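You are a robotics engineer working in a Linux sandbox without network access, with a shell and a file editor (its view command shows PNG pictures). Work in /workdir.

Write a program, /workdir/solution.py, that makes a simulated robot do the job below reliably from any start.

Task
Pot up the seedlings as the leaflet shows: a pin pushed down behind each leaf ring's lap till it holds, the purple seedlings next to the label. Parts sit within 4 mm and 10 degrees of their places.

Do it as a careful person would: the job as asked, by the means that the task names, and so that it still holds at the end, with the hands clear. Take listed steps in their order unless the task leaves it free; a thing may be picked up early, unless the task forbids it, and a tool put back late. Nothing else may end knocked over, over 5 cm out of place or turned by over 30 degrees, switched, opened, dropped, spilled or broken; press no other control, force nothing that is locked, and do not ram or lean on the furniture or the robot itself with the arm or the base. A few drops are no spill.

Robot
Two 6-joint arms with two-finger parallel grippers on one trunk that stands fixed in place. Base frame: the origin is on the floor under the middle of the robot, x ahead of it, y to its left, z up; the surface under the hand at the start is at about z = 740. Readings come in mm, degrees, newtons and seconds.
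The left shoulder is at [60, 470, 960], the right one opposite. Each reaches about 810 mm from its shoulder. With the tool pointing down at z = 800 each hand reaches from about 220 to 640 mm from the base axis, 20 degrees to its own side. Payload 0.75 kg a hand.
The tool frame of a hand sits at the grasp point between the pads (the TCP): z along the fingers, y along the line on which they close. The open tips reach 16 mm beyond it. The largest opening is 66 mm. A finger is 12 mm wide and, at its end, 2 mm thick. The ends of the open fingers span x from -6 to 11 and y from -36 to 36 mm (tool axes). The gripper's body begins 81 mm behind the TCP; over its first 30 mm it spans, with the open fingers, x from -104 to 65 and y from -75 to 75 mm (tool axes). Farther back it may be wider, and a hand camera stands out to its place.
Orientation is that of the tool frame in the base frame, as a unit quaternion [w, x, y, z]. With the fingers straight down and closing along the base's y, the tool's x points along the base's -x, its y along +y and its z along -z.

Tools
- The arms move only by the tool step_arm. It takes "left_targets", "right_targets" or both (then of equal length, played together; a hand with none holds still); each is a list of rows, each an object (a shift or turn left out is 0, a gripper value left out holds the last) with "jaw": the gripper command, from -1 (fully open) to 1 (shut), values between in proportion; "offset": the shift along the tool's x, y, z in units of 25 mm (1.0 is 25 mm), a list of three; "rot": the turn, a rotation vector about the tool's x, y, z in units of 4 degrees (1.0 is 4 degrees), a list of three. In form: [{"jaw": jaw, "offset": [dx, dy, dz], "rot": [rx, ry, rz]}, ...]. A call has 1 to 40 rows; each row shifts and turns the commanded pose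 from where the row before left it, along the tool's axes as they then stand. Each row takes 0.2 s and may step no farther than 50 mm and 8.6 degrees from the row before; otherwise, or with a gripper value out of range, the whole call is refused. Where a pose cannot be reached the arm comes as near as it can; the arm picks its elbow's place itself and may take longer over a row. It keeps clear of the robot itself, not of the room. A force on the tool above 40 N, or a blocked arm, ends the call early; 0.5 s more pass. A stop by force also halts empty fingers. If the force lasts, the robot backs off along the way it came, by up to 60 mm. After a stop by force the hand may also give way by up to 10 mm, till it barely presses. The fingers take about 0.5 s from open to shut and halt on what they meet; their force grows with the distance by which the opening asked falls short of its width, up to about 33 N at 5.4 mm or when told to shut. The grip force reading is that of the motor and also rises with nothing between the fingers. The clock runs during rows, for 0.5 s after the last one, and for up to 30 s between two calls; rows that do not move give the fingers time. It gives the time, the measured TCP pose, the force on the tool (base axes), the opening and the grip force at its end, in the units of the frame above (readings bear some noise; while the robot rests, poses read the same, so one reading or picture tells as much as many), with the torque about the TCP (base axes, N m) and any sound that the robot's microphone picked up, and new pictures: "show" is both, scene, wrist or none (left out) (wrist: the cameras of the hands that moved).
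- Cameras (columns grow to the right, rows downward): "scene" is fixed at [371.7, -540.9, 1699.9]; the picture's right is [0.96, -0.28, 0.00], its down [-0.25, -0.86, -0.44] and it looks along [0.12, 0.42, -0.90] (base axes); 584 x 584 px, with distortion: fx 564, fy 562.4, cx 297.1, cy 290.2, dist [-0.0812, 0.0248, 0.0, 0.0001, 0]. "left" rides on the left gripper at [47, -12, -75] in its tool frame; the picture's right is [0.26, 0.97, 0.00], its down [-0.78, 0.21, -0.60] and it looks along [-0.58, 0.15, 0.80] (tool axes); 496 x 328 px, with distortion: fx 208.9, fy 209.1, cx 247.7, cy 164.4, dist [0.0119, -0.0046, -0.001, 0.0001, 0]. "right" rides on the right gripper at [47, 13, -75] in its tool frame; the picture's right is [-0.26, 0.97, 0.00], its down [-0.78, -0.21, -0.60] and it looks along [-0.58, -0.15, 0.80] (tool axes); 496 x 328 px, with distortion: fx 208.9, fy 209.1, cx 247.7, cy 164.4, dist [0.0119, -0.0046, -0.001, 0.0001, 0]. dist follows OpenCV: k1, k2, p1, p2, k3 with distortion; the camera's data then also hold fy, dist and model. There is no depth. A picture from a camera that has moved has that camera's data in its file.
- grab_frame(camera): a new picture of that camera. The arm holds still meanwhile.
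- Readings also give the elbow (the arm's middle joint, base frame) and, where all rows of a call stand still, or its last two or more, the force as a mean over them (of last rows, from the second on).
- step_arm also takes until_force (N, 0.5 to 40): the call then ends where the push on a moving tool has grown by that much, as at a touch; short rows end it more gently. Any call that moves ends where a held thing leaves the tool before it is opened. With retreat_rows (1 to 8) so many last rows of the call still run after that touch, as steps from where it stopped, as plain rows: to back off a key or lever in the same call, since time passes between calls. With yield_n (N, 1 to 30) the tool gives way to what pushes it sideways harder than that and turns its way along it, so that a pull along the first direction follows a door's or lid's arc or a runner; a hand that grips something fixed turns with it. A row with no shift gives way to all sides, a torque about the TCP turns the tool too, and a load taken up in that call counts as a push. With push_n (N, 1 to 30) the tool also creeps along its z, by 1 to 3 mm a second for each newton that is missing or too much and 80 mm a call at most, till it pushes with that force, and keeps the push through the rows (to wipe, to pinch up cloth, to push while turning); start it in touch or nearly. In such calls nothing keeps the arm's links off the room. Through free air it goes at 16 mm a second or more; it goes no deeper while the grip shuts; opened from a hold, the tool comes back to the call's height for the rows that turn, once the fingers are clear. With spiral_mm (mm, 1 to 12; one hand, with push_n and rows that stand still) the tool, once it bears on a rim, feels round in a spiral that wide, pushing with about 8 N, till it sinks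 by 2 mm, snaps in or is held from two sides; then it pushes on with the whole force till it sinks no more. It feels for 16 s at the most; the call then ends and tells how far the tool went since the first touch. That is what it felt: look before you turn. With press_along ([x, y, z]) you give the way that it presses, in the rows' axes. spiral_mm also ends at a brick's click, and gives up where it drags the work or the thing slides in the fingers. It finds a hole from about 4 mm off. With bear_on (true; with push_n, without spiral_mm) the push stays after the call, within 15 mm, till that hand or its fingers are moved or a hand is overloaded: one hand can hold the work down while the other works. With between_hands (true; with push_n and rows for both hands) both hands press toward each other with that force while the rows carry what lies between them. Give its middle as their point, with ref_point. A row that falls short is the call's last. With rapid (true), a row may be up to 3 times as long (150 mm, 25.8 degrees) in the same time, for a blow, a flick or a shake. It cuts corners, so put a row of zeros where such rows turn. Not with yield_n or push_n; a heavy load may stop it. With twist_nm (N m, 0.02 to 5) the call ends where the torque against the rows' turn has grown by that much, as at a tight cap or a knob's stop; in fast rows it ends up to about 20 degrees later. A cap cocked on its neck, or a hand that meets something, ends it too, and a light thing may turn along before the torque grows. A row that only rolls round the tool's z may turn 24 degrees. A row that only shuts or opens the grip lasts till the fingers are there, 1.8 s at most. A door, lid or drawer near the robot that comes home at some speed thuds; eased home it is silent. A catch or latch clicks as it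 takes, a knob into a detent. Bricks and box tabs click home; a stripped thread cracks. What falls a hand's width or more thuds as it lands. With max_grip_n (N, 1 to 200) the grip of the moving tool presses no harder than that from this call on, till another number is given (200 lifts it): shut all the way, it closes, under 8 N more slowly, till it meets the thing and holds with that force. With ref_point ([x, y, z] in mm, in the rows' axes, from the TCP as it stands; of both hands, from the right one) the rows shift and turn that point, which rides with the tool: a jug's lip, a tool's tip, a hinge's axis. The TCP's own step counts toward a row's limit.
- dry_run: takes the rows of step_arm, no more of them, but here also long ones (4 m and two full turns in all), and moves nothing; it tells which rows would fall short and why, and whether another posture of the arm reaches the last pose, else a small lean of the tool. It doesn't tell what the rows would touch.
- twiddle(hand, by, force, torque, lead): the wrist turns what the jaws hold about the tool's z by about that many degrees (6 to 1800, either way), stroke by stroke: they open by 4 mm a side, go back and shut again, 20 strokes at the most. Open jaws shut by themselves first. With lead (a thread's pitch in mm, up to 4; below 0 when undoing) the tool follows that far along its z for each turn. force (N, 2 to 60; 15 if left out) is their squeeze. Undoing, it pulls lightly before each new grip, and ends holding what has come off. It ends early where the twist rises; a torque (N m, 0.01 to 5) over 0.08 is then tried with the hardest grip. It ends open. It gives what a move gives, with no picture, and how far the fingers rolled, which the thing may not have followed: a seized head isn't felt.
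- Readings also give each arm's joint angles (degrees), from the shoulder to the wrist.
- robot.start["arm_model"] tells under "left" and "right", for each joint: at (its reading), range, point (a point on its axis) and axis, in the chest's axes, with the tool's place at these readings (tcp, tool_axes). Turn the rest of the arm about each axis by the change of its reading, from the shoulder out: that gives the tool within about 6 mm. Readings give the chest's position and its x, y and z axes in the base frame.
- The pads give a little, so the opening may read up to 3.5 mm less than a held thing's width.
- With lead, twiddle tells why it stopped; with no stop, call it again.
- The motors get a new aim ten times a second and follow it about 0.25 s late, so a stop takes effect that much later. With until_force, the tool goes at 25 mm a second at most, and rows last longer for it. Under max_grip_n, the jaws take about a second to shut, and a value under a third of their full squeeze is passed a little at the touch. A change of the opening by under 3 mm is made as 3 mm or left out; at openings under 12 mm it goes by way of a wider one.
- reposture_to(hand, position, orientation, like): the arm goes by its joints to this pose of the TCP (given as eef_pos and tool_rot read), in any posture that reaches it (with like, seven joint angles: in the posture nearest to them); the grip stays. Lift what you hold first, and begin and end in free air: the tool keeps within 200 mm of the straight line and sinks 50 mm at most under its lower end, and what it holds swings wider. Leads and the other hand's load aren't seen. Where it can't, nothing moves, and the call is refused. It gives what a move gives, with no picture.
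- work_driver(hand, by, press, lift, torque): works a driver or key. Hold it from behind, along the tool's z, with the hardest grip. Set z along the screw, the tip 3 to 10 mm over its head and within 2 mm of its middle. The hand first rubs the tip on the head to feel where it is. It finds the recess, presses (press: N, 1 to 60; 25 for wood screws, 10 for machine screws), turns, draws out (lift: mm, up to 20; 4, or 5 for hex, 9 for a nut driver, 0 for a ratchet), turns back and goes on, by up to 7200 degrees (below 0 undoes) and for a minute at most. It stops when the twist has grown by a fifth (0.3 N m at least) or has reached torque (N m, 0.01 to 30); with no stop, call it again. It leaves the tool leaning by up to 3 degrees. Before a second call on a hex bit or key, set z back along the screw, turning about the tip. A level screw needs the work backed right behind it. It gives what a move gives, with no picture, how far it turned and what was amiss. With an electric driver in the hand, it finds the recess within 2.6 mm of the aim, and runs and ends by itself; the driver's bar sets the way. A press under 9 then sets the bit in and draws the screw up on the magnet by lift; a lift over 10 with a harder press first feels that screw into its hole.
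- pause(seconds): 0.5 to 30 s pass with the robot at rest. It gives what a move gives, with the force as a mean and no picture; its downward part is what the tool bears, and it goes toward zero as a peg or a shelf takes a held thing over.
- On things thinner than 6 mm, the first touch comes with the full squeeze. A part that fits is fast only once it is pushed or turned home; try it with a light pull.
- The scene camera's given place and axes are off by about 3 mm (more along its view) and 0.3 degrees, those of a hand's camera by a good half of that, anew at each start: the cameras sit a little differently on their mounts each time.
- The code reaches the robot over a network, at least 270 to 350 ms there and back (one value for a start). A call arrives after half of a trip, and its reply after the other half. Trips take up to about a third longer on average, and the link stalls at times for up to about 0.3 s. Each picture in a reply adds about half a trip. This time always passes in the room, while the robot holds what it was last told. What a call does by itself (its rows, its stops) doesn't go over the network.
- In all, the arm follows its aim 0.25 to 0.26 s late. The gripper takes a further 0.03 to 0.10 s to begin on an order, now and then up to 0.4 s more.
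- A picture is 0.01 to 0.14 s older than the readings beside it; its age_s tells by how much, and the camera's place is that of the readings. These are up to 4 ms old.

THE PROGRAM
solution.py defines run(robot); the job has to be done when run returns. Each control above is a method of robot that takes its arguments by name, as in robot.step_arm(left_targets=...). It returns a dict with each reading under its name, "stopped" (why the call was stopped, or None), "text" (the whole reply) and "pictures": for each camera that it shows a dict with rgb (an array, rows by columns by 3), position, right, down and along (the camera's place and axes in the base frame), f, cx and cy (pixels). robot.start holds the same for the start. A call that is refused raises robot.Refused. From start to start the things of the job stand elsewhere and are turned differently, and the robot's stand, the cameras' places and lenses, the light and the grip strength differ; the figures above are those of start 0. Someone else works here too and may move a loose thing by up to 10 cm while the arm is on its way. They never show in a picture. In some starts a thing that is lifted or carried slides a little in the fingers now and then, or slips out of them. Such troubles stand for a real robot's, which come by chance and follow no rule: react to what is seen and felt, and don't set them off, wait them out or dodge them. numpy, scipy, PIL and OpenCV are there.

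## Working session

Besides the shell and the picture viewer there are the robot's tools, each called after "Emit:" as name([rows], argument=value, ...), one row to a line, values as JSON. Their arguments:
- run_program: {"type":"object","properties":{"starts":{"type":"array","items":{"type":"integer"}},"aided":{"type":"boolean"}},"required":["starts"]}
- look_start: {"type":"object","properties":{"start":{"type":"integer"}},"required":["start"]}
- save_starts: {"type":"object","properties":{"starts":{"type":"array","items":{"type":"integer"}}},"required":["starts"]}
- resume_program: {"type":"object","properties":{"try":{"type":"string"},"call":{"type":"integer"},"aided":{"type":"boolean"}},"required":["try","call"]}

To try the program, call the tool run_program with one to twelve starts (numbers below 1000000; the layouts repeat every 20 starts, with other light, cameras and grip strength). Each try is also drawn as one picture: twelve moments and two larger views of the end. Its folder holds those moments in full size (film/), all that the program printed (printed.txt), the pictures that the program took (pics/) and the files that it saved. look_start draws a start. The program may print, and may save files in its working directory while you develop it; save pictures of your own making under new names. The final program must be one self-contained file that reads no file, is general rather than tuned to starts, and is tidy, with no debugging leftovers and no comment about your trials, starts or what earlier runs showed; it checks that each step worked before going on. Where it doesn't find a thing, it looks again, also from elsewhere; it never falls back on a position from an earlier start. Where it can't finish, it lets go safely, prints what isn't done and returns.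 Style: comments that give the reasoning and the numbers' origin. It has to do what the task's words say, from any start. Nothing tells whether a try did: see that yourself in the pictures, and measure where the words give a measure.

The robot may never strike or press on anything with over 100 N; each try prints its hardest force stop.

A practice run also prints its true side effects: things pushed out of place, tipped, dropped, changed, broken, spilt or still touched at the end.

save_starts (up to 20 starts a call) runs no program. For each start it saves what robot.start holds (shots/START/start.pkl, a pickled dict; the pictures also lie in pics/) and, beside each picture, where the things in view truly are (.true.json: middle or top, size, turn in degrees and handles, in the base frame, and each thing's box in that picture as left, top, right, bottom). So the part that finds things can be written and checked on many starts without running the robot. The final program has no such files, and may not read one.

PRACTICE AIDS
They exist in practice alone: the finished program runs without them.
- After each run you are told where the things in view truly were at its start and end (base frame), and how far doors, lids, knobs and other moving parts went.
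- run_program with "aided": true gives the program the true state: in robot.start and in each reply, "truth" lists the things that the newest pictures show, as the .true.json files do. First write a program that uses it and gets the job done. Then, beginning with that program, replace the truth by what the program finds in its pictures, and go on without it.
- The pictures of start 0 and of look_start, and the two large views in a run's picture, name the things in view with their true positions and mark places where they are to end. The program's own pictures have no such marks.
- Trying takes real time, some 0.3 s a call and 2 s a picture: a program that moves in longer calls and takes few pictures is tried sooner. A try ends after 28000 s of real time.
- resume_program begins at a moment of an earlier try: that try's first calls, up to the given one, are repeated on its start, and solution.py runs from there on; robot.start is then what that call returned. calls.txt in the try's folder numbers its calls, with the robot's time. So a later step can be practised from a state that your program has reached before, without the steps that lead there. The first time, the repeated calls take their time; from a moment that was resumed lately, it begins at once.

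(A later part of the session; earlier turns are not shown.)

```bash
cd /workdir && cat src/s9_steps.py
```

```text
    # -- finding, taking and carrying parts --

    def note(self, parts):
        """Remember parts that a picture shows outside their seats."""
        for part in parts:
            if all(apart(part.place, self.on_tray(other).place) > 25 for other in self.seated.values() if other.is_like(part)):
                self.forget(part.place)
                self.loose.append(part)

    def forget(self, place):
        self.loose = [part for part in self.loose if apart(part.place, place) > 20]

    def search(self, view, wanted, centre, half):
        """Note the parts of one kind round a place, on the boards or on the mat."""
        found = wanted.search(view, centre, half)
        self.note(part.put(at(part.place, TABLE + part.HEIGHT), part.axes) if self.mat.room(part.place[None])[0] > 0
                  and not self.over_tray(part.place) else part for part in found)

    def find(self, arm, wanted):
        """A loose part like the wanted one. The table is looked over from its board or from where one was lost."""
        side = np.sign(arm.shoulder[1])
        board = self.mat.middle + [-30, 310 * side, 0]  # a board lies on each side of the mat
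        first = board if arm.lost_at is None else arm.lost_at
        # Outward the hand stays over the board: its camera sees the table's end from there, and a wall may follow.
        spots = [first] + [board + [x, y * side, 0] for x in (-100, 40) for y in range(40, -400, -100)]
        for spot in sorted(spots, key=lambda spot: min(apart(spot, board), apart(spot, first))):
            parts = [part for part in self.loose if part.is_like(wanted)]
            if parts and spot is not arm.lost_at:
                return min(parts, key=lambda part: apart(part.place, first))
            spot = at(spot, BOARD + wanted.HEIGHT)
            if apart(spot, arm.shoulder) < 720:
                self.search(look_at(arm, spot, 0, 5, 935), wanted, spot, 170)
        raise Trouble(f"no {wanted.NAME} is seen")

    def see_board(self, arm):
        """Find the pins' board. The hand faces the mat, so that the row of pins runs across the picture."""
        for dx, dy in sorted(itertools.product((0, -70, 70), (0, -50, 50, 100)), key=np.linalg.norm):
            spot = self.mat.middle + [dx - 30, dy + 215, 0]
            fit = search_board(look_at(arm, spot, -85 - arm.facing(spot), 10, 960), spot)
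            if fit:
                return fit.values
        raise Trouble("the pins' board is not seen")

    def take_pin(self, arm, goal):
        """Pins are too thin to be told from afar, so the hand goes from holder to holder."""
        for _ in HOLDERS:
            if self.board_pose is None:
                self.board_pose = self.see_board(arm)
            holder = placed(HOLDERS[self.holder % len(HOLDERS)], self.board_pose)
            try:
                return self.take(arm, Pin(at(holder, self.board + Pin.HEIGHT), np.eye(3)), goal)
            except Trouble:
                self.board_pose, self.holder = None, self.holder + 1  # perhaps the board has been moved
        raise Trouble("no pin is found")

    def take(self, arm, part, *goals):
        """Grip a part so that the arm can take it to the goals."""
        arm.opening, arm.lost_at = part.OPENING, part.place
        for _ in range(5):
            part = part.upright(arm.facing(part.place) - 185 - part.yaw if isinstance(part, Pin) else 0)
            held = plan_grip(arm, part, *goals)
            view = arm.travel(*part.raised(part.LOOK).hand_pose(held), CLEAR, look=True)
            seen = part.locate(view)
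            if not seen:
                self.forget(arm.lost_at)
                if not isinstance(part, Pin):
                    self.search(view, part, part.place, 130)
                raise Trouble(f"the {part.NAME} is no longer where it was")
            shift, twist, _ = seen.off(part)
            part = seen.upright(0 if seen.sure else 60)  # a lap that isn't seen may be behind a finger
            if seen.sure and shift < 5 and twist < 8:
                break
        else:
            raise Trouble(f"the {part.NAME} is not seen clearly")
        place, axes = part.hand_pose(held)
        arm.move(place + (part.LOOK - 20) * UP, axes)
        arm.bring(held.place, part.place, axes, 1.2)
        arm.jaws(*part.GRIP, rows=7)
        if arm.width < SHUT:
            self.let_go(arm, part)
            raise Trouble(f"the fingers have missed the {part.NAME}")
        arm.held, arm.source, arm.grip = part.within(arm.tool), part, arm.tool
        self.forget(arm.lost_at)

    def carry(self, arm, goal, height):
        """Take the held part to a pose, and see how it now lies in the hand. Returns the picture."""
        if arm.slack(*goal.hand_pose(arm.held)) < -5:
            self.put_back(arm)
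            raise Trouble(f"the {goal.NAME} can't be taken to its place as it is held")
        view = arm.travel(*goal.hand_pose(arm.held), height, look=True)
        for shift in 0 * UP, 25 * UP, 12 * arm.axes[:, 1]:  # against another background it may show better
            view = arm.move(arm.place + shift, look=True) if shift.any() else view
            part = arm.width > SHUT and arm.held.carried(view.tool).locate(view, gripped=True)
            if part:
                arm.held, arm.lost_at = part.within(view.tool), part.place
                break
        else:
            # The opening tells whether a part is still there, but for a ring, which is not gripped tight.
            if arm.width < SHUT or isinstance(goal, Ring):
                arm.held = None
                raise Trouble(f"the {goal.NAME} is no longer in the hand")
            if not isinstance(goal, Seedling):  # its ring forgives a few millimetres
                raise Trouble(f"the {goal.NAME} is not seen clearly in the hand")
        arm.held.carried(view.tool).hide(view)
        return view

    def hover(self, arm, seat):
        """Carry the held part close above its seat, until both it and the tray are seen to stay put. Returns the picture."""
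        (high, low), height = arm.held.HOVERS, arm.held.CARRY
        above, from_afar = high, np.inf
        for _ in range(8):
            view = self.carry(arm, self.on_tray(seat).raised(above), height)
            moved = self.track_tray(view)
            if moved is None and from_afar > 3:  # too little of it shows from here
                from_afar, moved = self.see_tray(arm), np.inf
            if above == low and (moved or 0) < 3 and not arm.astray:
                return view
            above, height = (high, arm.held.CARRY) if (moved or 0) > 10 or arm.astray else (low, 0)
        raise Trouble("the tray does not stay put")

    def lower(self, arm, goal, entry, end, within=0.7):
        """Line the held part's foot up over its goal at one height, and lower it to another."""
        foot, axes = arm.held.foot, goal.hand_pose(arm.held)[1]
        arm.bring(foot, at(goal.foot, entry), axes, within, step=4.0)
        arm.move(arm.place - (arm.point(foot)[2] - end) * UP, step=3.0, free=False)

    def let_go(self, arm, part):
        """Open the hand and lift it clear. Returns the picture from above."""
        arm.held = arm.lost_at = None
        if isinstance(part, Ring):  # freed all at once, the squashed leaf would jump aside
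            arm.jaws(2 * Ring.RADIUS + 0.5, Ring.GRIP[1], rows=3)
        arm.jaws(part.OPENING, rows=3)
        view = arm.move(arm.place + (part.LOOK + 5) * UP, look=True)
        arm.opening = OPEN
        return view

    def put_back(self, arm):
        """Set the held part down where it came from."""
        part = arm.source
        if arm.slack(*part.hand_pose(arm.held)) < -5:  # it has swung too far in the fingers to be set upright there
            part = part.put(part.place, arm.grip.axes @ arm.held.axes)
        arm.travel(*part.raised(30).hand_pose(arm.held), part.CARRY)
        self.lower(arm, part, part.foot[2] + 26, part.foot[2] + 1)
        self.let_go(arm, part)
        self.note([part])

    def examine(self, arm, seat, socket, view=None, leeway=1.0):
        """The part that is seen at a seat, or None. It counts as seated within the task's 4 mm and 10 degrees,
        less what the fit may err, and else as loose.
        """
        part = None
        self.seated.pop((seat.NAME, socket), None)
        for twist in 0, -30, 30:
            if twist or not view:
                view = look_at(arm, self.on_tray(seat).place, twist, 5, seat.place[2] + 90)
                self.track_tray(view, seat)
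            goal = self.on_tray(seat)
            part = goal.locate(view) or part
            shift, twist, tilt = part.off(goal) if part else (np.inf, 0, 0)
            if max(shift / 4, twist / 7, tilt / 6) < leeway and part.sure:
                self.seated[seat.NAME, socket], arm.lost_at = self.in_tray(part), None
                self.forget(part.place)
                return part
        if part:
            arm.lost_at = part.place
            self.note([part])
        return part

    def check(self, arm, seat, socket, view=None, leeway=1.0):
        part = self.examine(arm, seat, socket, view, leeway)
        if not part:  # it may lie across its seat, so no other part can go there
            raise Stuck(f"the {seat.NAME} is not seen in its place")
        if (seat.NAME, socket) not in self.seated:
            shift, *angles = part.off(self.on_tray(seat))
            raise Trouble(f"the {seat.NAME} sits {shift:.1f} mm and {max(angles):.0f} degrees off")

    def dropped_in(self, arm, seat, socket):
        """Whether a part that has left the hand too early has landed in its seat, where no second one must go."""
        if self.failures[seat.NAME, socket] and not arm.held:
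            self.examine(arm, seat, socket)
        return (seat.NAME, socket) in self.seated

    # -- steps 2 to 6. Each may be begun anew, also with its part in the hand. --

    def seat_ring(self, socket):
        arm, seat = self.left, ring_seat(socket)
        if self.dropped_in(arm, seat, socket):
            return
        if not arm.held:
            self.take(arm, self.find(arm, seat), self.on_tray(seat))
            if self.mat.room(arm.source.place[None])[0] == 0:
                # The arm's readings are a little off that far from the tray, and a pin's height can't be seen.
                self.board += (arm.source.foot[2] - self.board) / 2
        ring = arm.held.carried(arm.tool)
        if ring.off(self.on_tray(seat))[0] < 4:  # it stands in its collar, and only has to be turned
            arm.move(*ring.upright(wrap(self.tray[2] - ring.yaw)).hand_pose(arm.held), step=3.0, free=False)
        else:
            self.hover(arm, seat)
            goal, foot = self.on_tray(seat), arm.held.foot
            arm.bring(foot, at(goal.place, COLLAR + 3), goal.hand_pose(arm.held)[1], step=4.0)
            # Squashed, it may rub on the collar and tip in the light grip; let go, it is round again and drops in.
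            arm.trim(foot, at(goal.place, COLLAR - 4), 1.2)
        self.check(arm, seat, socket, self.let_go(arm, seat))

    def see_ring(self, view, ring, tilt=1.0):
        """The ring under the pin, or None. The pin hides the lap, so the ring's turn is taken as it was."""
        view.arm.held.carried(view.tool).hide(view)
        seen = ring.fit(view, (3, 3, 2, tilt, tilt), lap_known=True)
        return seen and seen.put(seen.place, about_z(ring.yaw - seen.yaw) @ seen.axes)

    def seat_pin(self, socket):
        arm, (high, low) = self.left, Pin.HOVERS
        seat = Pin(Ring.POCKET + (Pin.HEIGHT - Pin.DEPTH) * UP, np.eye(3))  # in the ring's frame
        ring = self.on_tray(self.seated["ring", socket])
        fresh = not arm.held
        if fresh:
            self.take_pin(arm, seat.carried(ring))
        # First the pin is held beside the lap, where neither hides the other.
        view = self.carry(arm, seat.moved([0, -7, high, 0, 0, 0]).carried(ring).upright(), Pin.CARRY)
        if fresh:  # now it is known where its point stood, in case it has to be put back
            arm.source = arm.held.carried(arm.grip)
        ring = ring.fit(view, (3, 3, 2, 1, 1), lap_known=True)
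        if not ring or not ring.sure:
            self.see_tray(arm)
            self.check(arm, ring_seat(socket), socket)
            raise Trouble("the ring's lap is not seen")
        pin, tip = seat.carried(ring).upright(), arm.held.foot
        ring = self.see_ring(arm.move(*pin.raised(low).hand_pose(arm.held), step=8, look=True), ring) or ring
        # Pushed onto the leaf's edge, the pin would throw the ring over. So it is first eased in and looked at.
        # Once it is in, it may tilt the ring a little, but must not be drawn back: the ring would come along.
        arm.ease(tip, ring.point(Ring.POCKET), 4)
        seen = self.see_ring(arm.look(), ring, 4.0)
        point = seen and seen.local(arm.point(tip))
        if not seen or point[2] > -2 or abs(np.hypot(*point[:2]) + Ring.POCKET[1]) > 3.5:
            raise Trouble("the pin has missed the gap behind the lap")
        # The loose ring turns with the pin, which is therefore pushed down where the lap ought to be.
        # The push ends about 1 mm farther out than it is aimed, which is 2.5 degrees of the ring.
        home = ring.upright(self.tray[2] + 2.5 - ring.yaw).point(Ring.POCKET) - (Pin.DEPTH + 4.5) * UP
        arm.press(tip, home, 26)
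        if not arm.snapped:
            raise Trouble("the pin does not snap in")
        arm.trim(tip, home, 0.8, np.inf, 2)
        self.seated["pin", socket], self.holder = seat.carried(ring_seat(socket)), self.holder + 1
        self.check(arm, ring_seat(socket), socket, self.let_go(arm, seat))

    def relay_place(self, seedling, seat):
        """A free place on the mat where the right hand can leave a seedling for the left one, both most upright."""
        spots = self.mat.places(21)  # the plug's foot needs 14 mm, the open hand 70 from whatever is tall
        spots = spots[~self.over_tray(spots, 23) & (spots[:, 0] > 250)]  # nearer, the arm would meet the trunk
        others = [part.place for part in self.loose if apart(part.place, seedling.place) > 20]
        for other in *placed(np.r_[SOCKETS, [SLOT]], self.tray), *others:
            spots = spots[np.linalg.norm((spots - other)[:, :2], axis=1) > 75]
        far = np.maximum(*(np.linalg.norm((spots - arm.shoulder)[:, :2], axis=1) for arm in (self.left, self.right)))
        for lean, yaw in itertools.product(range(0, 31, 4), range(0, 360, 20) if len(spots) else ()):
            place = seedling.put(at(spots[far.argmin()], TABLE + seedling.HEIGHT), about_z(self.tray[2] + yaw))
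            if any(holds(self.left, (place, self.on_tray(seat)), lean)) and any(holds(self.right, (place, seedling), lean)):
                return place
        raise Trouble("there is no room on the mat to pass the seedling on")

    def relay(self, seat):
        """The seedlings are out of the left arm's reach, and the rings out of the right one's."""
        arm = self.right
        park(self.left)
        seedling = arm.source if arm.held else self.find(arm, seat)
        place = self.relay_place(seedling.upright(), seat)
        if not arm.held:
            self.take(arm, seedling, place)
        self.carry(arm, place.raised(30), Seedling.CARRY)
        self.lower(arm, place, TABLE + 6, TABLE, 2.0)
        seedling = place.locate(self.let_go(arm, place))
        park(arm)
        if not seedling:
            arm.lost_at = place.place
            raise Trouble("the seedling is not seen where it was set down")
        self.note([seedling])
        return seedling

    def seat_seedling(self, socket):
        arm, seat = self.left, seedling_seat(socket)
        if self.dropped_in(arm, seat, socket):
            return
        if not arm.held:
            near = [part for part in self.loose if part.is_like(seat) and apart(part.place, arm.shoulder) < 615]
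            self.take(arm, near[-1] if near else self.relay(seat), self.on_tray(seat))
        self.hover(arm, seat)
        # Opening inside the ring, a finger would hook it. So the fingers stay 3 mm above it, and the plug drops the rest.
        goal, foot, rim = self.on_tray(seat), arm.held.foot, SEAT + Ring.HEIGHT
        end = rim + 3 + max((foot - TIP_CORNERS) @ goal.hand_pose(arm.held)[1][2])
        self.lower(arm, goal, rim + 3, end)
        arm.trim(foot, at(goal.place, end), 0.8, 1.5, 4)
        for _ in range(5):
            if arm.point(foot)[2] < end - 1.5:  # the last step has overshot
                arm.nudge(at(goal.place, end) - arm.point(foot), foot)
        self.check(arm, seat, socket, self.let_go(arm, seat))

    def seat_label(self, socket):
        arm = self.right
        seat = self.in_tray(self.on_tray(Label(SLOT + 62 * UP, np.eye(3))).seen_from(arm.shoulder))
        if self.dropped_in(arm, seat, socket):
            return
        if not arm.held:
            park(self.left)
            self.see_tray(arm)
            self.take(arm, self.find(arm, seat).seen_from(arm.shoulder), self.on_tray(seat))
        # Past the label the tray shows well enough to tell whether it has been moved, but not to place it better.
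        tray, view = self.tray, self.carry(arm, self.on_tray(seat).raised(60), Label.CARRY)
        if (self.track_tray(view) or 0) > 10:
            raise Trouble("the tray has been moved")
        self.tray = tray
        # The slot's funnel forgives 2 mm, so the slot itself is measured, with the label's point drawn back beside it.
        mouth = seat.raised(SLOT[2] - seat.foot[2])
        place, axes = self.on_tray(mouth).hand_pose(arm.held)
        closer = fit_slot(arm.move(place + axes @ [14, 26, -28], axes, 8, look=True), self.tray)
        self.tray = self.tray if closer is None else closer
        goal, tip = self.on_tray(seat), arm.held.foot
        arm.move(*self.on_tray(mouth).raised(6).hand_pose(arm.held), step=4.0)
        # It goes in without force, and from 4 N on it would slide out of the fingers.
        arm.ease(tip, at(goal.foot, SLOT[2]), 7)
        if arm.point(tip)[2] < SLOT[2] - 4:
            arm.press(tip, goal.foot, 2)
        # On the slot's edge it may have slid or swung in the fingers, and would fall over when let go.
        label = arm.held.carried(arm.tool)
        label = label.locate(arm.look()) or label
        arm.held, (shift, _, tilt) = label.within(arm.tool), label.off(goal)
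        if shift > 7 or tilt > 8:
            raise Trouble("the label has met the slot's edge")
        self.check(arm, seat, socket, self.let_go(arm, seat))

    def inspect(self, _):
        """A last look at the seedlings, which the hand may have brushed when it came with the next part."""
        park(self.right)
        self.see_tray(self.left)
        for socket in range(6):
            self.check(self.left, seedling_seat(socket), socket, leeway=1.4)
        self.inspected = True

    def undone(self):
        """What is still to do, in the leaflet's order."""
        parts = [(name, socket) for name, count in (("ring", 6), ("pin", 6), ("seedling", 6), ("label", 1))
                 for socket in range(count) if (name, socket) not in self.seated]
        return [("tray", 0)] * (not self.tray_within(2)) + parts + [("last look", 0)] * (not self.inspected)

    def work(self):
        """Do the first step that isn't done, until none is left or one has failed six times."""
        steps = {"tray": self.seat_tray, "ring": self.seat_ring, "pin": self.seat_pin, "seedling": self.seat_seedling,
                 "label": self.seat_label, "last look": self.inspect}
        while self.undone():
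            name, socket = self.undone()[0]
            try:
                for arm in self.left, self.right:
                    if arm.held and arm.held.NAME != name:
                        self.put_back(arm)
                steps[name](socket)
            except Trouble as trouble:
                print(f"{name} {socket + 1}: {trouble}")
                self.failures[name, socket] += 1
                if self.failures[name, socket] > 5 or isinstance(trouble, Stuck):
                    raise

    def leave(self, arm):
        """Set down what the hand still holds, and take the hand away."""
        if arm.held:
            self.put_back(arm)
        park(arm)


def run(robot):
    job = Job(robot)
    try:
        for arm in job.left, job.right:
            arm.reposture(arm.shoulder + [250, 0, 10], DOWN)
        job.work()
    except (Trouble, robot.Refused) as trouble:
        print(f"Giving up: {trouble}")
    for arm in job.left, job.right:
        try:
            job.leave(arm)
        except (Trouble, robot.Refused) as trouble:
            print(f"The {arm.side} hand is not clear: {trouble}")
    undone = ", ".join(f"{name} {socket + 1}" for name, socket in job.undone())
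    print(f"Not done: {undone}" if undone else "All six seedlings are potted up, and the label is in.")
```

```bash
cd /workdir && cat src/s2_arm.py
```

```text
# ---------------------------------------------------------------------------
# The arms
# ---------------------------------------------------------------------------
OPEN = 66.0  # largest opening
SHUT = 0.5  # a smaller reading means empty fingers; on a pin it is 1.2
TIP = np.array([4.0, 0.0, 15.0])  # middle of the fingers' ends in the tool frame
TIP_CORNERS = np.array([[-6.0, 0.0, 16.0], [11.0, 0.0, 16.0]])  # as the robot's description gives them

# Friction holds each joint (base, shoulder, elbow, forearm, wrist, roll) anywhere in a band
# about its command, and the arm's weight shifts that band. These are the leads of the command
# that keep a joint going backward and forward, as small test steps show them with the hand
# 500 mm out. They are refined from the readings while the arm works.
LEADS = np.array([[-0.27, -1.90, -1.00, -0.15, -0.17, -0.35], [0.23, -0.29, -0.20, 0.15, 0.07, 0.15]])
SMALLEST_STEP = np.array([0.04, 0.04, 0.08, 0.04, 0.03, 0.1])  # under 0.5 mm at the tool
STIFFNESS = 2400.0  # of shoulder and elbow, in N mm per degree, as measured against the tray
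EASY_REACH = 580.0  # of the wrist from the shoulder, with the elbow still bent by 30 degrees


def eased(rows):
    """Shares of a way for each row, slower at both ends."""
    t = np.linspace(0, 1, int(1.2 * rows) + 2)[1:]
    return t - np.sin(2 * np.pi * t) / (4 * np.pi)


class Arm:
    """One arm: kinematics, moves that make up for the joints' friction, pictures.

    Poses given to and returned by its methods are true ones: the motors' readings
    corrected by `error` (an offset for each joint and a shift), which `calibrate`
    finds from pictures of the tray.
    """

    def __init__(self, robot, side):
        self.robot, self.side = robot, side
        model = robot.start["arm_model"][side]
        points = np.array(model["point"])
        self.shoulder = points[1] + robot.start["chest position"]
        self.upper = np.linalg.norm(points[3] - points[1])
        self.fore = np.linalg.norm(points[5] - points[3])
        self.hand = np.linalg.norm(model["tcp"] - points[5])
        self.error = np.zeros(9)
        self.leads, self.doubt = LEADS.copy(), np.full(6, 0.1)
        self.opening, self.snapped, self.astray = OPEN, False, True
        self.held = self.source = None  # the part in the hand: in the tool frame, and where it came from
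        self.grip = None  # the tool's pose when it took that part
        self.lost_at = None  # where a part may have been left behind
        self.read(robot.start)
        self.command = self.joints.copy()
        picture, (place, axes) = robot.start["pictures"][side], self.forward(self.joints)
        self.mount_axes = axes.T @ camera_axes(picture)
        self.mount = axes.T @ (picture["position"] - place)

    # -- kinematics: a base turn, two links and a wrist whose three axes meet --

    def forward(self, q):
        a, b = np.radians([q[1], q[1] + q[2]])
        out = self.upper * np.sin(a) + self.fore * np.sin(b)
        high = self.upper * np.cos(a) + self.fore * np.cos(b)
        axes = about_z(q[0]) @ about_y(q[1] + q[2]) @ about_z(q[3]) @ about_y(q[4]) @ about_z(q[5])
        return self.shoulder + out * heading(q[0]) + high * UP + self.hand * axes[:, 2], axes

    def inverse(self, place, axes):
        wrist = place - self.hand * axes[:, 2] - self.shoulder
        cosine = (wrist @ wrist - self.upper ** 2 - self.fore ** 2) / (2 * self.upper * self.fore)
        bend = np.arccos(np.clip(cosine, -1, 1))
        lift = np.arctan2(np.hypot(*wrist[:2]), wrist[2]) - np.arctan2(
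            self.fore * np.sin(bend), self.upper + self.fore * np.cos(bend))
        m = (about_z(bearing(wrist)) @ about_y(np.degrees(lift + bend))).T @ axes
        return np.r_[bearing(wrist), np.degrees([
            lift, bend, np.arctan2(m[1, 2], m[0, 2]), np.arccos(np.clip(m[2, 2], -1, 1)),
            np.arctan2(m[2, 1], -m[2, 0])])]

    def slack(self, place, axes):
        """Degrees left before the arm is too stretched, folded or twisted to work well.

        The shoulder ends at 81 degrees from upright and the roll at 175; a straight
        elbow or wrist is singular.
        """
        q = self.joints_for(place, axes)
        return min(77 - q[1], (q[2] - 34) / 2, 150 - q[2], (q[4] - 18) / 2, 118 - q[4],
                   (75 - abs(q[3])) / 2, (165 - abs(q[5])) / 2)

    # -- readings --

    def read(self, reply):
        self.reply = reply
        w, *v = unit(np.array(reply[self.side + "_tool_rot"]))
        axes = turn(unit(np.array(v)) * 2 * np.degrees(np.arctan2(np.linalg.norm(v), w)))
        self.joints = self.inverse(np.array(reply[self.side + "_eef_pos"]), axes)
        self.width = reply[self.side + "_width"]
        self.snapped |= "snap" in reply["text"]

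    def pose_at(self, joints, error=None):
        error = self.error if error is None else error
        place, axes = self.forward(joints + error[:6])
        return place + error[6:], axes

    def joints_for(self, place, axes):
        return self.inverse(place - self.error[6:], axes) - self.error[:6]

    @property
    def place(self):
        return self.pose_at(self.joints)[0]

    @property
    def axes(self):
        return self.pose_at(self.joints)[1]

    @property
    def tool(self):
        return Body(*self.pose_at(self.joints))

    def point(self, in_tool):
        return self.tool.point(in_tool)

    # -- moving --

    def rows_for(self, commands):
        """Rows of step_arm for joint commands, and for each row the number of commands before it."""
        rows, done, (place, axes) = [], [], self.forward(self.command)
        jaw = float(np.clip(1 - 2 * self.opening / OPEN, -1, 1))
        for index, q in enumerate(commands):
            next_place, next_axes = self.forward(q)
            shift, spin = next_place - place, turn_of(axes.T @ next_axes)
            parts = int(max(np.linalg.norm(shift) / 48, np.linalg.norm(spin) / 8.3)) + 1
            for _ in range(parts):
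                rows.append({"jaw": jaw, "offset": (axes.T @ shift / parts / 25).round(6).tolist(),
                             "rot": (spin / parts / 4).round(6).tolist()})
                done.append(index)
                axes = axes @ turn(spin / parts)
            place, axes = next_place, next_axes
        return rows, done

    def send(self, commands, look=False, **options):
        """Play joint commands. Returns the picture at their end, if asked for."""
        while len(commands):
            rows, done = self.rows_for(commands)
            count = len(commands) if len(rows) <= 40 else done[40]
            shown = {"show": "wrist"} if look and count == len(commands) else {}
            targets = [row for row, index in zip(rows, done) if index < count]
            self.read(self.robot.step_arm(**{self.side + "_targets": targets}, **shown, **options))
            self.command, stopped = np.array(commands[count - 1], float), self.reply["stopped"]
            if stopped or "out of reach" in self.reply["text"]:
                # The rest of the rows was dropped, and the arm is now told to stay where it is.
                self.command = self.joints + np.minimum(self.lead(self.joints, 1), 0)  # it has sagged since
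                self.doubt, self.astray = self.doubt + 0.1, True
                if "left the tool" not in (stopped or ""):
                    raise Trouble(f"the {self.side} arm stopped: {stopped or 'out of reach'}")
                # A light grip on something soft sets this stop off, too. So the place is noted,
                # the move goes on, and the next picture tells whether the thing is gone.
                self.lost_at = self.place
                row = re.search(r"row (\d+)", stopped)
                count = min(done[int(row.group(1)) - 1] if row else count, len(commands) - 1)
            commands = commands[count:]
        return View(self) if look else None

    def lead(self, q, way):
        """How far the command must lie ahead of joints that go one way (-1, 1) or are to rest (0)."""
        place, axes = self.forward(q)
        load = apart(place - 0.7 * self.hand * axes[:, 2], self.shoulder) / 500  # on the shoulder
        return (self.leads.mean(0) + way * (self.leads[1] - self.leads[0]) / 2) * [1, load, 1, 1, 1, 1]

    def follow(self, path, look=False, free=True):
        """Lead the joints along a path, and leave them in the middle of their bands, where they don't creep.

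        Unless the hand may bear on something (`free` false), the lag that is left at the
        end teaches where the bands lie.
        """
        commands, start, last, way = [], self.joints, self.joints, np.zeros(6)
        for q in path:
            moves = np.abs(q - last) > SMALLEST_STEP
            way, last = np.where(moves, np.sign(q - last), way), np.where(moves, q, last)
            commands.append(last + self.lead(last, way))
        view = self.send(commands + commands[-1:] * 2 + [last + self.lead(last, 0)], look)
        if free:
            # A Kalman filter on each band's place; a single move ends about 0.15 degrees off by chance.
            self.doubt += 0.001 + 0.0002 * np.abs(last - start).max()
            short = np.clip(last - self.joints, -1, 1)
            gain = self.doubt / (self.doubt + 0.15 ** 2) * ((way != 0) | (np.abs(short) > 0.2))
            self.doubt *= 1 - gain
            usual = LEADS[1] - LEADS[0]
            width = np.clip(self.leads[1] - self.leads[0] + 0.1 * way * np.clip(short, -0.2, 0.2), 0.6 * usual, 2 * usual)
            self.leads = self.leads.mean(0) + gain * short + np.outer([-0.5, 0.5], width)
        return view

    def reposture(self, place, axes):
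        """Go to a pose in free air by the robot's own planner, after which the command is known exactly."""
        q = self.joints_for(place, axes)
        q = q + self.lead(q, 0)
        place, axes = self.forward(q)
        half_turn = np.radians(turn_of(axes)) / 2
        angle = np.linalg.norm(half_turn)
        try:
            self.read(self.robot.reposture_to(
                hand=self.side, position=place.tolist(), orientation=[np.cos(angle), *(np.sin(angle) * unit(half_turn))]))
            self.command, self.leads = q, self.leads - self.leads.mean(0) + LEADS.mean(0)
        except self.robot.Refused:
            pass  # nothing has moved, and `follow` learns the lag in time
        self.doubt, self.astray = self.doubt + 0.02, False

    def straight(self, start, end, step):
        """Joint angles along a straight line between two poses, at about `step` mm a row."""
        spin = turn_of(end[1] @ start[1].T)
        rows = max(np.linalg.norm(end[0] - start[0]) / step, np.linalg.norm(spin) / min(5.0, step / 2))
        return [self.joints_for(start[0] + s * (end[0] - start[0]), turn(s * spin) @ start[1]) for s in eased(rows)]

    def move(self, place, axes=None, step=15.0, look=False, free=True):
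        end = place, self.axes if axes is None else axes
        return self.follow(self.straight((self.place, self.axes), end, step), look, free)

    def within_reach(self, place, axes):
        """The place, drawn toward the shoulder as far as the arm needs it."""
        back = unit(at(self.shoulder - place, 0))
        return next((place + d * back for d in range(0, 300, 4) if self.joints_for(place + d * back, axes)[2] > 20), place)

    def travel(self, place, axes, height, look=False):
        """Up to `height`, across and down again.

        Across it goes joint by joint, which never winds the wrist past its stop and bows
        upward, not downward.
        """
        stops = [(self.place, self.axes)]
        for p, a in stops[0], (place, axes):
            stops.append((self.within_reach(at(p, max(height, p[2])), a), a))
        if self.astray and height:  # after a stop the command is known only roughly
            self.move(*stops[1])
            self.reposture(*stops[1])
            stops[0] = stops[1]
        first, last = (self.joints_for(*stop) for stop in stops[1:])
        rows = max(np.linalg.norm(stops[2][0] - stops[1][0]) / 30, np.abs(last - first).max() / 6)
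        return self.follow(self.straight(*stops[:2], 20) + [first + s * (last - first) for s in eased(rows)]
                           + self.straight(stops[2], (place, axes), 15), look)

    def lean_for(self, points, facing):
        """The least lean with which the tool reaches points near the table, facing that way."""
        offset = (np.asarray(points) - self.shoulder)[..., :2]
        along = offset @ heading(facing)[:2]
        room = along ** 2 - (offset ** 2).sum(-1) + EASY_REACH ** 2
        needed = np.where(room > 0, along - np.sqrt(np.abs(room)), np.inf)
        return np.degrees(np.arcsin(np.clip(needed / self.hand, 0, 1)))

    def facing(self, point):
        return bearing(point - self.shoulder)

    def jacobian(self, in_tool):
        """Shift of a point of the tool per degree of each joint."""
        def where(q):
            place, axes = self.pose_at(q)
            return place + axes @ in_tool
        return np.array([(where(self.joints + d) - where(self.joints)) / 0.01 for d in np.eye(6) * 0.01]).T

    def nudge(self, shift, in_tool, look=False, free=True):
        """Shift a point of the tool by a millimetre or two.

        The big joints stick and slip in steps of 1 to 2 mm, the wrist's in steps of a
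        third of that. So the wrist does all sideways work and the shoulder the height.
        """
        used, rows = ([1, 3, 4], 3) if shift[2] else ([3, 4], 2)
        change = np.zeros(6)
        change[used] = np.linalg.solve(self.jacobian(in_tool)[:rows, used], shift[:rows])
        return self.follow([self.joints + change], look, free)

    def trim(self, in_tool, target, within=0.7, height=2.0, tries=6):
        """Take out what friction has left of a move, going by the readings."""
        for _ in range(tries):
            miss = target - self.point(in_tool)
            miss[2] *= abs(miss[2]) > height
            if np.linalg.norm(miss) < within or self.astray:
                break
            if np.linalg.norm(miss) < 6:
                self.nudge(miss, in_tool)
            else:
                self.move(self.place + miss, step=3.0)

    def bring(self, in_tool, target, axes, within=0.7, step=10.0):
        """Bring a point of the tool to a target."""
        self.move(target - axes @ in_tool, axes, step)
        self.trim(in_tool, target, within)

    def ease(self, in_tool, mouth, depth):
        """Let a point of the tool sink into a hole in the smallest steps that friction allows, lined up before each.

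        1.2 N are a step of 2 or 3 mm in free air. It ends early where 3 N more don't move the
        point, or half of that at the hole's mouth, where it may stand on an edge.
        """
        target, load, enough = mouth - depth * UP, 1.2, 1.2
        for _ in range(25):
            above = self.point(in_tool)[2] - mouth[2]
            if above < -depth or load > enough + (1.5 if -2 < above < 3.5 else 3):
                break
            arc = self.jacobian(in_tool)[:, 1]  # the shoulder's arc leads inward, so each step starts farther out
            aim = target + 1.3 * arc / arc[2]
            self.trim(in_tool, aim, 0.7, np.inf, 3)
            height = self.point(in_tool)[2]
            self.bear(in_tool, aim, load)
            load, enough = (load, load) if self.point(in_tool)[2] < height - 0.8 else (load + 0.65, enough)

    def press(self, in_tool, target, most):
        """Push a point of the tool down to a target, or until a snap is heard or it bears `most` newtons.

        Sending the tool deeper would not do: under load the shoulder lags behind and the wrist
        doesn't, which swings the tips out by half the lag. So the load is put on shoulder and
        elbow in small steps, and the wrist keeps the point over the target.
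        """
        load, self.snapped = 0.0, False
        for _ in range(50):
            if self.snapped or load > most or self.point(in_tool)[2] < target[2]:
                break
            arc = self.jacobian(in_tool)[:, 1]
            self.bear(in_tool, target + arc / arc[2], 1.5 + 1.2 * load)
            load = max((self.command - self.joints - self.lead(self.joints, 1))[1] / self.give(in_tool)[1], 0)
        for rest in np.arange(load - 6, 0, -6):
            self.bear(in_tool, target, rest)

    def give(self, in_tool):
        """Degrees by which shoulder and elbow yield to each newton from below."""
        return -np.degrees(self.jacobian(in_tool)[2]) * [0, 1, 1, 0, 0, 0] / STIFFNESS

    def bear(self, in_tool, target, load):
        """Hold a point of the tool over a target, and bear down on it with a load."""
        miss, change = (target - self.point(in_tool))[:2], np.zeros(6)
        if np.linalg.norm(miss) > 0.7:
            change[3:5] = np.linalg.solve(self.jacobian(in_tool)[:2, 3:5], miss)
        way = np.r_[0, 1, 0, np.clip(change[3:5] / 0.1, -1, 1), 0]
        command = self.joints + change + self.lead(self.joints, way) + load * self.give(in_tool)
        self.send([(self.command + command) / 2, command])

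    def jaws(self, opening, force=200, rows=4):
        self.opening = opening
        self.send([self.command] * rows, max_grip_n=force)

    def look(self):
        return self.send([self.command], look=True)
```

```bash
cd /workdir && cat src/s5_ring.py && cat dev/e20.py && cat dev/mk.sh
```

```text
# ---------------------------------------------------------------------------
# The parts. Each kind knows its shape, how it looks and how it is to be held:
#   HEIGHT   of its frame's origin above its foot
#   IN_HAND  where that origin, or else the point PIVOT, is to lie in the tool frame
#   FACINGS  directions in its own frame that the hand may face, the best first
#   OPENING  of the fingers that come down on it; GRIP: the opening and force that hold it
#   CARRY    height of the TCP at which it clears all that can be in its way
#   LOOK     how far above the grip the hand takes a last picture; HOVERS: the same above its seat
#   PERIOD   the turn after which it is the same again
# ---------------------------------------------------------------------------

class Part(Body):
    colour, sure, MOST_LEAN, PIVOT = None, True, 30, np.zeros(3)

    @property
    def foot(self):
        return self.point([0, 0, -self.HEIGHT])

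    def hide(self, view):
        for hull in self.hulls():
            view.hide(hull, 3)

    def is_like(self, other):
        return (self.NAME, self.colour) == (other.NAME, other.colour)

    def off(self, other):
        """How far it is from another pose: in mm, and in degrees of turn and of tilt."""
        return (np.linalg.norm(self.place - other.place), abs(wrap(self.yaw - other.yaw, self.PERIOD)),
                abs(self.tilt - other.tilt))

    def locate(self, view, gripped=False):
        """The part as a picture shows it near this pose, or None. It may have slid or tipped."""
        part = self.fit_held(view) if gripped else self.fit(view)
        if part:
            return part
        # Starts 8 mm and 15 degrees apart are close enough for the fit to catch.
        starts = itertools.product((0, -8, 8), (0,) if gripped else (0, -8, 8), (0, -8, 8), (0, -15, 15))
        found = (self.put(self.place + view.tool.axes @ shift, turn(tip * view.tool.axes[:, 1]) @ self.axes)
                 .fit(view, gripped=gripped, loose=True) for *shift, tip in starts)
        found = (part for part in found if part and (not gripped or part.lies_in(view.tool)))
        return max(found, key=lambda part: part.match.hit.sum(), default=None)

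    def lies_in(self, hand):
        """Whether it is where the pads can hold it: midway between them, along them, and short of their ends."""
        held = self.within(hand)
        return abs(held.place[1]) < 4 and abs(held.axes[1, 2]) < 0.15 and held.place[2] < TIP[2]

    def squashed(self, points, view, share):
        """Points of the part in the base frame, when the fingers squash it by that share of its width."""
        across = view.tool.axes[:, 1]
        return self.point(points) - share * np.outer(points @ self.axes.T @ across, across)

    @classmethod
    def distinct(cls, found):
        """Drop what was found twice or not at all."""
        parts = []
        for part in filter(None, found):
            if all(apart(part.place, other.place) > 20 for other in parts):
                parts.append(part)
        return parts


class Ring(Part):
    """Its frame lies in the middle of its rim, the lap toward -y."""

    NAME, HEIGHT, RADIUS, PERIOD = "ring", 34.0, 19.0, 360
    IN_HAND = np.array([3.5, 0.0, 0.0])  # the tips reach 15 mm down its wall, and stay above the collar
    FACINGS = (125, 110, 90, 70, 55)  # the fingers beside the lap, which the camera then sees
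    OPENING, GRIP, CARRY = 58.0, (34.8, 4), 842.0  # that is about 1.5 N; squashed by 6 mm, the leaf stays bent
    LOOK, HOVERS = 45.0, (38.0, 16.0)
    POCKET = np.array([0.0, -21.0, 0.0])  # middle of the gap behind the lap, 2 mm from its edges
    WALL = 18.25  # radius of the leaf itself
    RIM = circle((0, 0, 0), WALL, 60)  # its pale cut edge
    LAP = np.array([(18.7 + 5.25 * np.cos(np.radians(90 * a / 24)) ** 2) * heading(a - 90)
                    for a in np.linspace(-17, 17, 13)])

    def hulls(self):
        return [self.point(np.r_[circle((0, 0, 0), 20, 16), circle((0, 0, -self.HEIGHT), 20, 16), self.LAP])]

    def foot_edges(self, eye, lap_known):
        """The stretches of its foot that show from a place: through its opening, and outside, away from the lap."""
        eye, bearings = self.local(eye), np.arange(-100, 260, 6)
        outward = np.array([heading(b) for b in bearings])
        points = self.WALL * outward - self.HEIGHT * UP
        inside = np.linalg.norm(points + (eye - points) * self.HEIGHT / (self.HEIGHT + eye[2]), axis=1) < self.WALL - 2
        outside = (outward @ eye > 25) & (np.abs(wrap(bearings + 100)) > 42) & lap_known
        for shown, kind in (inside, "rise"), (outside, "fall"):
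            stretches, count = ndimage.label(shown)
            yield from ((points[stretches == n], kind) for n in range(1, count + 1) if (stretches == n).sum() > 3)

    def fit(self, view, spread=(8, 8, 3, 1, 1), reaches=(8, 5, 3), lap_known=False, gripped=False, loose=False):
        """The ring as the picture shows it, or None. If its lap isn't seen, `sure` is false and the yaw is kept."""
        if loose:
            spread, reaches = (8, 8, 8, 12, 12), (10, 6, 4, 3, 2)

        def shaped(points, values):
            return self.moved(values).squashed(points, view, values[6] / (2 * self.RADIUS))

        def rim(values):
            return [Curve(shaped(self.RIM, values), view.light, "line", 5)]

        def lap(values):
            return [Curve(shaped(self.LAP, values), view.light, "line", 4)]

        # The last value says by how much the fingers squash the ring.
        squash, doubt = (2 * self.RADIUS - 0.5 - view.width, 1.0) if gripped else (0.0, 0.01)
        fit = Fit(view, rim, np.r_[np.zeros(6), squash], [*spread, 0.01, doubt], reaches)
        # An empty collar has a pale rim, too, but no green wall. Seen from above, only the wall's lower part shows.
        wall = shaped(np.r_[self.RIM - 5 * UP, self.RIM - 20 * UP], fit.values)
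        if fit.share < 0.7 or fit.seen.sum() < 18 or view.read(view.leaf(), wall) @ view.sees(wall) < 6:
            return None
        yaws = np.arange(-24, 25, 2) if lap_known else np.arange(-180, 180, 3)
        start = max((np.r_[fit.values[:5], yaw, fit.values[6]] for yaw in yaws), key=lambda v: strength(view, lap(v), 4))
        both = Fit(view, lambda v: rim(v) + lap(v), np.r_[np.zeros(5), start[5], squash], [*spread, 10, doubt],
                   (2, 1.5), start)
        share, seen = both.share_of(1)
        sure = seen >= 8 and share > (0.6 if abs(start[5]) < 20 else 0.75)  # less will do where it is expected
        fit = both if sure else fit
        # The rim alone hardly tells the tilt, and it is the foot that has to enter the collar.
        edges, leafy = list(self.moved(fit.values).foot_edges(view.eye, sure)), view.greenness + view.warmth / 2
        whole = Fit(view, lambda v: rim(v) + [Curve(shaped(points, v), leafy, kind, 3) for points, kind in edges],
                    fit.values, [*spread[:3], 6, 6, 0.01, doubt], (9, 6, 3, 2, 2))
        share, seen = whole.share_of(1, 1 + len(edges))
        fit = whole if share > 0.6 and seen >= 10 and whole.share > 0.7 else fit
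        ring = self.moved(fit.values)
        ring.sure, ring.match = sure, fit
        return ring

    def fit_held(self, view):
        return self.fit(view, (3, 3, 2, 1.5, 1.5), lap_known=True, gripped=True)

    @classmethod
    def search(cls, view, centre, half, level=BOARD):
        """Upright rings round a place: a pale circle of the right size with darker green in it."""
        ridge = view.light - cv2.GaussianBlur(view.light, (0, 0), 1.6)
        ridge, seen, grid = view.plan(np.clip(ridge, 0, 8), centre, level + cls.HEIGHT, half, 1.0)
        leaf = view.plan(view.leaf(), centre, level + cls.HEIGHT, half, 1.0)[0]
        radius = np.hypot(*np.meshgrid(*[np.arange(-22, 23)] * 2))
        score = local_mean(ridge, seen, np.abs(radius - cls.WALL) < 1.3, 0.6) * local_mean(leaf, seen, radius < 21, 0.5)
        return cls.distinct(cls(grid[index], np.eye(3)).fit(view, (3, 3, 3, 1, 1), (4, 3, 2))
                            for index in peaks(score, 9, 25) if score[index] > 0.25)


UNTIL=None
KEY={'ring':'ring','pin':'pin','seedling':'seedl','label':'label'}
def _sh(self,a,r):
    arm=a[0];r=arm.source;return (arm.held.NAME,'at',B(r),'true',tru(arm,KEY[r.NAME],r.place),'lean %.0f'%tilt_of(-arm.axes[:,2]),'w',arm.width)
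trace(Job,'take',_sh)
trace(Job,'carry',lambda s,a,r:(a[0].held.place.round(1),turn_of(a[0].held.axes.T@a[0].axes.T@a[1].axes).round(1),'sh %.2f'%a[0].held.match.share if hasattr(a[0].held,'match') else '','w',a[0].width))
trace(Job,'track_tray',lambda s,a,r:(None if r is None else round(r,1),s.tray.round(1)))
trace(Job,'check',lambda s,a,r:(a[1].NAME,a[2],B(s.seated[a[1].NAME,a[2]]),'true',tru(a[0],KEY[a[1].NAME],s.on_tray(a[1]).place),'tray',[(t['centre'],t['yaw']) for t in things(a[0].reply,'tray')]))
trace(Job,'relay_place',lambda s,a,r:B(r))
trace(Job,'find',lambda s,a,r:(r.NAME,r.colour,B(r),len(s.loose)))
trace(Arm,"press",lambda s,a,r:(s.snapped,(s.point(a[0])-a[1]).round(1)))
trace(Arm,"ease",lambda s,a,r:(s.point(a[0])-a[1]).round(1))
trace(Job,'see_board')
_fs=fit_slot
def fit_slot(v,t):
    r=_fs(v,t);log('slot',t,None if r is None else r-t);return r
trace(Job,'see_ring',lambda s,a,r:r and (B(r),r.sure,'tip in ring',r.local(a[0].arm.point(a[0].arm.held.foot)).round(1)))
_be=Arm.bear
def _bear(self,in_tool,target,load):
    _be(self,in_tool,target,load);log('  bear z %.1f load %.1f'%(self.point(in_tool)[2],load),(self.point(in_tool)-target).round(1),'lag %.1f'%((self.command-self.joints-self.lead(self.joints,1))[1]/self.give(in_tool)[1]),'F',self.force[2],'w',self.width)
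Arm.bear=_bear
logtrims()
for _n in ('tray',*KEY):
    def _mk(name,f):
        def wrapper(self,k):
            log('##',name,k,'t=%.0f'%max(self.left.reply['time'],self.right.reply['time']))
            try: f(self,k)
            except Trouble as e: log('FAILED',name,k,e);raise
            if not any(n==name for n,_ in self.undone()):
                checkpoint(self,name,self.left.robot)
                if name==UNTIL: raise Done()
        return wrapper
    setattr(Job,'seat_'+_n,_mk(_n,getattr(Job,'seat_'+_n)))
class Done(Exception): pass
_run=run
def run(robot):
    try:
        if robot.start['time']<1: return _run(robot)
        j=restore(robot);j.goal=j.goal if j.goal is not None else j.tray.copy()
        j.work()
        for a in j.left,j.right: j.leave(a)
    except Done: pass
    except Trouble as e: log('TROUBLE',e)
    finally: dump(robot)
#!/bin/sh
cd /workdir; cat src/s*.py > solution.py; [ -n "$1" ] && cat dev/dbg.py dev/$1.py >> solution.py; python3 -m py_compile solution.py && echo built
```

```bash
cd /workdir && sed -n 1,40p src/s4_tray.py && grep -n "def tilt\|def tilt_of" -A4 src/s1_base.py && cat dev/at.sh && ls runs | tail -30
```

```text
# ---------------------------------------------------------------------------
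# The tray. Its frame: x along the rows, y from the front toward the label.
# The sizes of all things were measured in hand camera pictures.
# ---------------------------------------------------------------------------
TABLE = 740.0
BOARD = TABLE + 8  # top of both boards
PLATE = TABLE + 12  # top of the tray's plate, whose edge is 8 mm thick
COLLAR = PLATE + 10
SEAT = PLATE + 2  # what stands in a collar rests at this height
TRAY_HALF = np.array([115.0, 90.0])
SOCKETS = np.array([[x, y, 0.0] for y in (25, -45) for x in (70, 0, -70)])  # label's row first
SLOT = np.array([0.0, 75.0, TABLE + 34])
BOARD_HALF = np.array([150.0, 125.0])
HOLDERS = np.array([[x, -85.0, 0.0] for x in range(-110, 111, 44)])  # of the pins, in their board's frame


def corners(pose, half=TRAY_HALF):
    return placed([[*half * s, 0] for s in ((1, 1), (-1, 1), (-1, -1), (1, -1))], pose)


def plate_edges(view, outline, top):
    """The outline of a plate 8 mm thick: where its side shows, that is the side's lower edge."""
    for a, b in zip(outline, np.roll(outline, -1, 0)):
        yield line(a, b, 50) + UP * (top - 8 * (np.cross(b - a, view.eye - a)[2] < 0))


def rectangles(view, inside, outside, half, centre, z):
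    """Poses of the three best rectangles of a size, with one image high inside and another round them."""
    cell, yaws, scores = 5.0, np.arange(0, 180, 5), []
    x, y = np.meshgrid(*[np.arange(-42, 43) * cell] * 2, indexing="ij")
    (inside, seen, grid), (outside, _, _) = (view.plan(image, centre, z, 350, cell) for image in (inside, outside))
    for c, s, _ in map(heading, yaws):
        beyond = np.maximum(np.abs(c * x + s * y) - half[0], np.abs(c * y - s * x) - half[1])
        scores.append(local_mean(outside, seen, (beyond > 3) & (beyond < 22), 0.3) + local_mean(inside, seen, beyond < -3, 0.4))
    return [np.r_[grid[i, j, :2], yaws[k]] for k, i, j in peaks(np.array(scores), 3, 7)]


def tray_curves(view, values, marks):
    """The plate's outline on the green mat, the tops of the collars' dark walls, and further curves in its frame."""
    curves = [Curve(edge, view.greenness, "rise", 3) for edge in plate_edges(view, corners(values[:3]), PLATE)]
84:def tilt_of(axis):
85-    return float(np.degrees(np.arccos(np.clip(unit(axis)[2], -1, 1))))
86-
87-
88-def attitude(yaw, lean=0.0):
--
159:    def tilt(self):
160-        return tilt_of(self.axes[:, 2])
161-
162-
#!/bin/sh
# dev/at.sh run name -> call number of the checkpoint
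cd /workdir; for r in $1; do t=$(grep "CHECKPOINT $2" runs/$r/dbg.txt | tail -1 | sed 's/.*t=//'); echo $r $(grep " $t s" runs/$r/calls.txt); done
045_start39
046_start40
046_start43
046_start46
046_start49
046_start51
046_start52
046_start53
046_start56
047_start46
048_start46
049_start46
050_start43
051_start46
052_start43
053_start41
053_start42
053_start44
053_start45
053_start47
053_start48
053_start50
053_start54
053_start55
053_start57
053_start58
053_start66
054_start54
055_start54
056_start50
```

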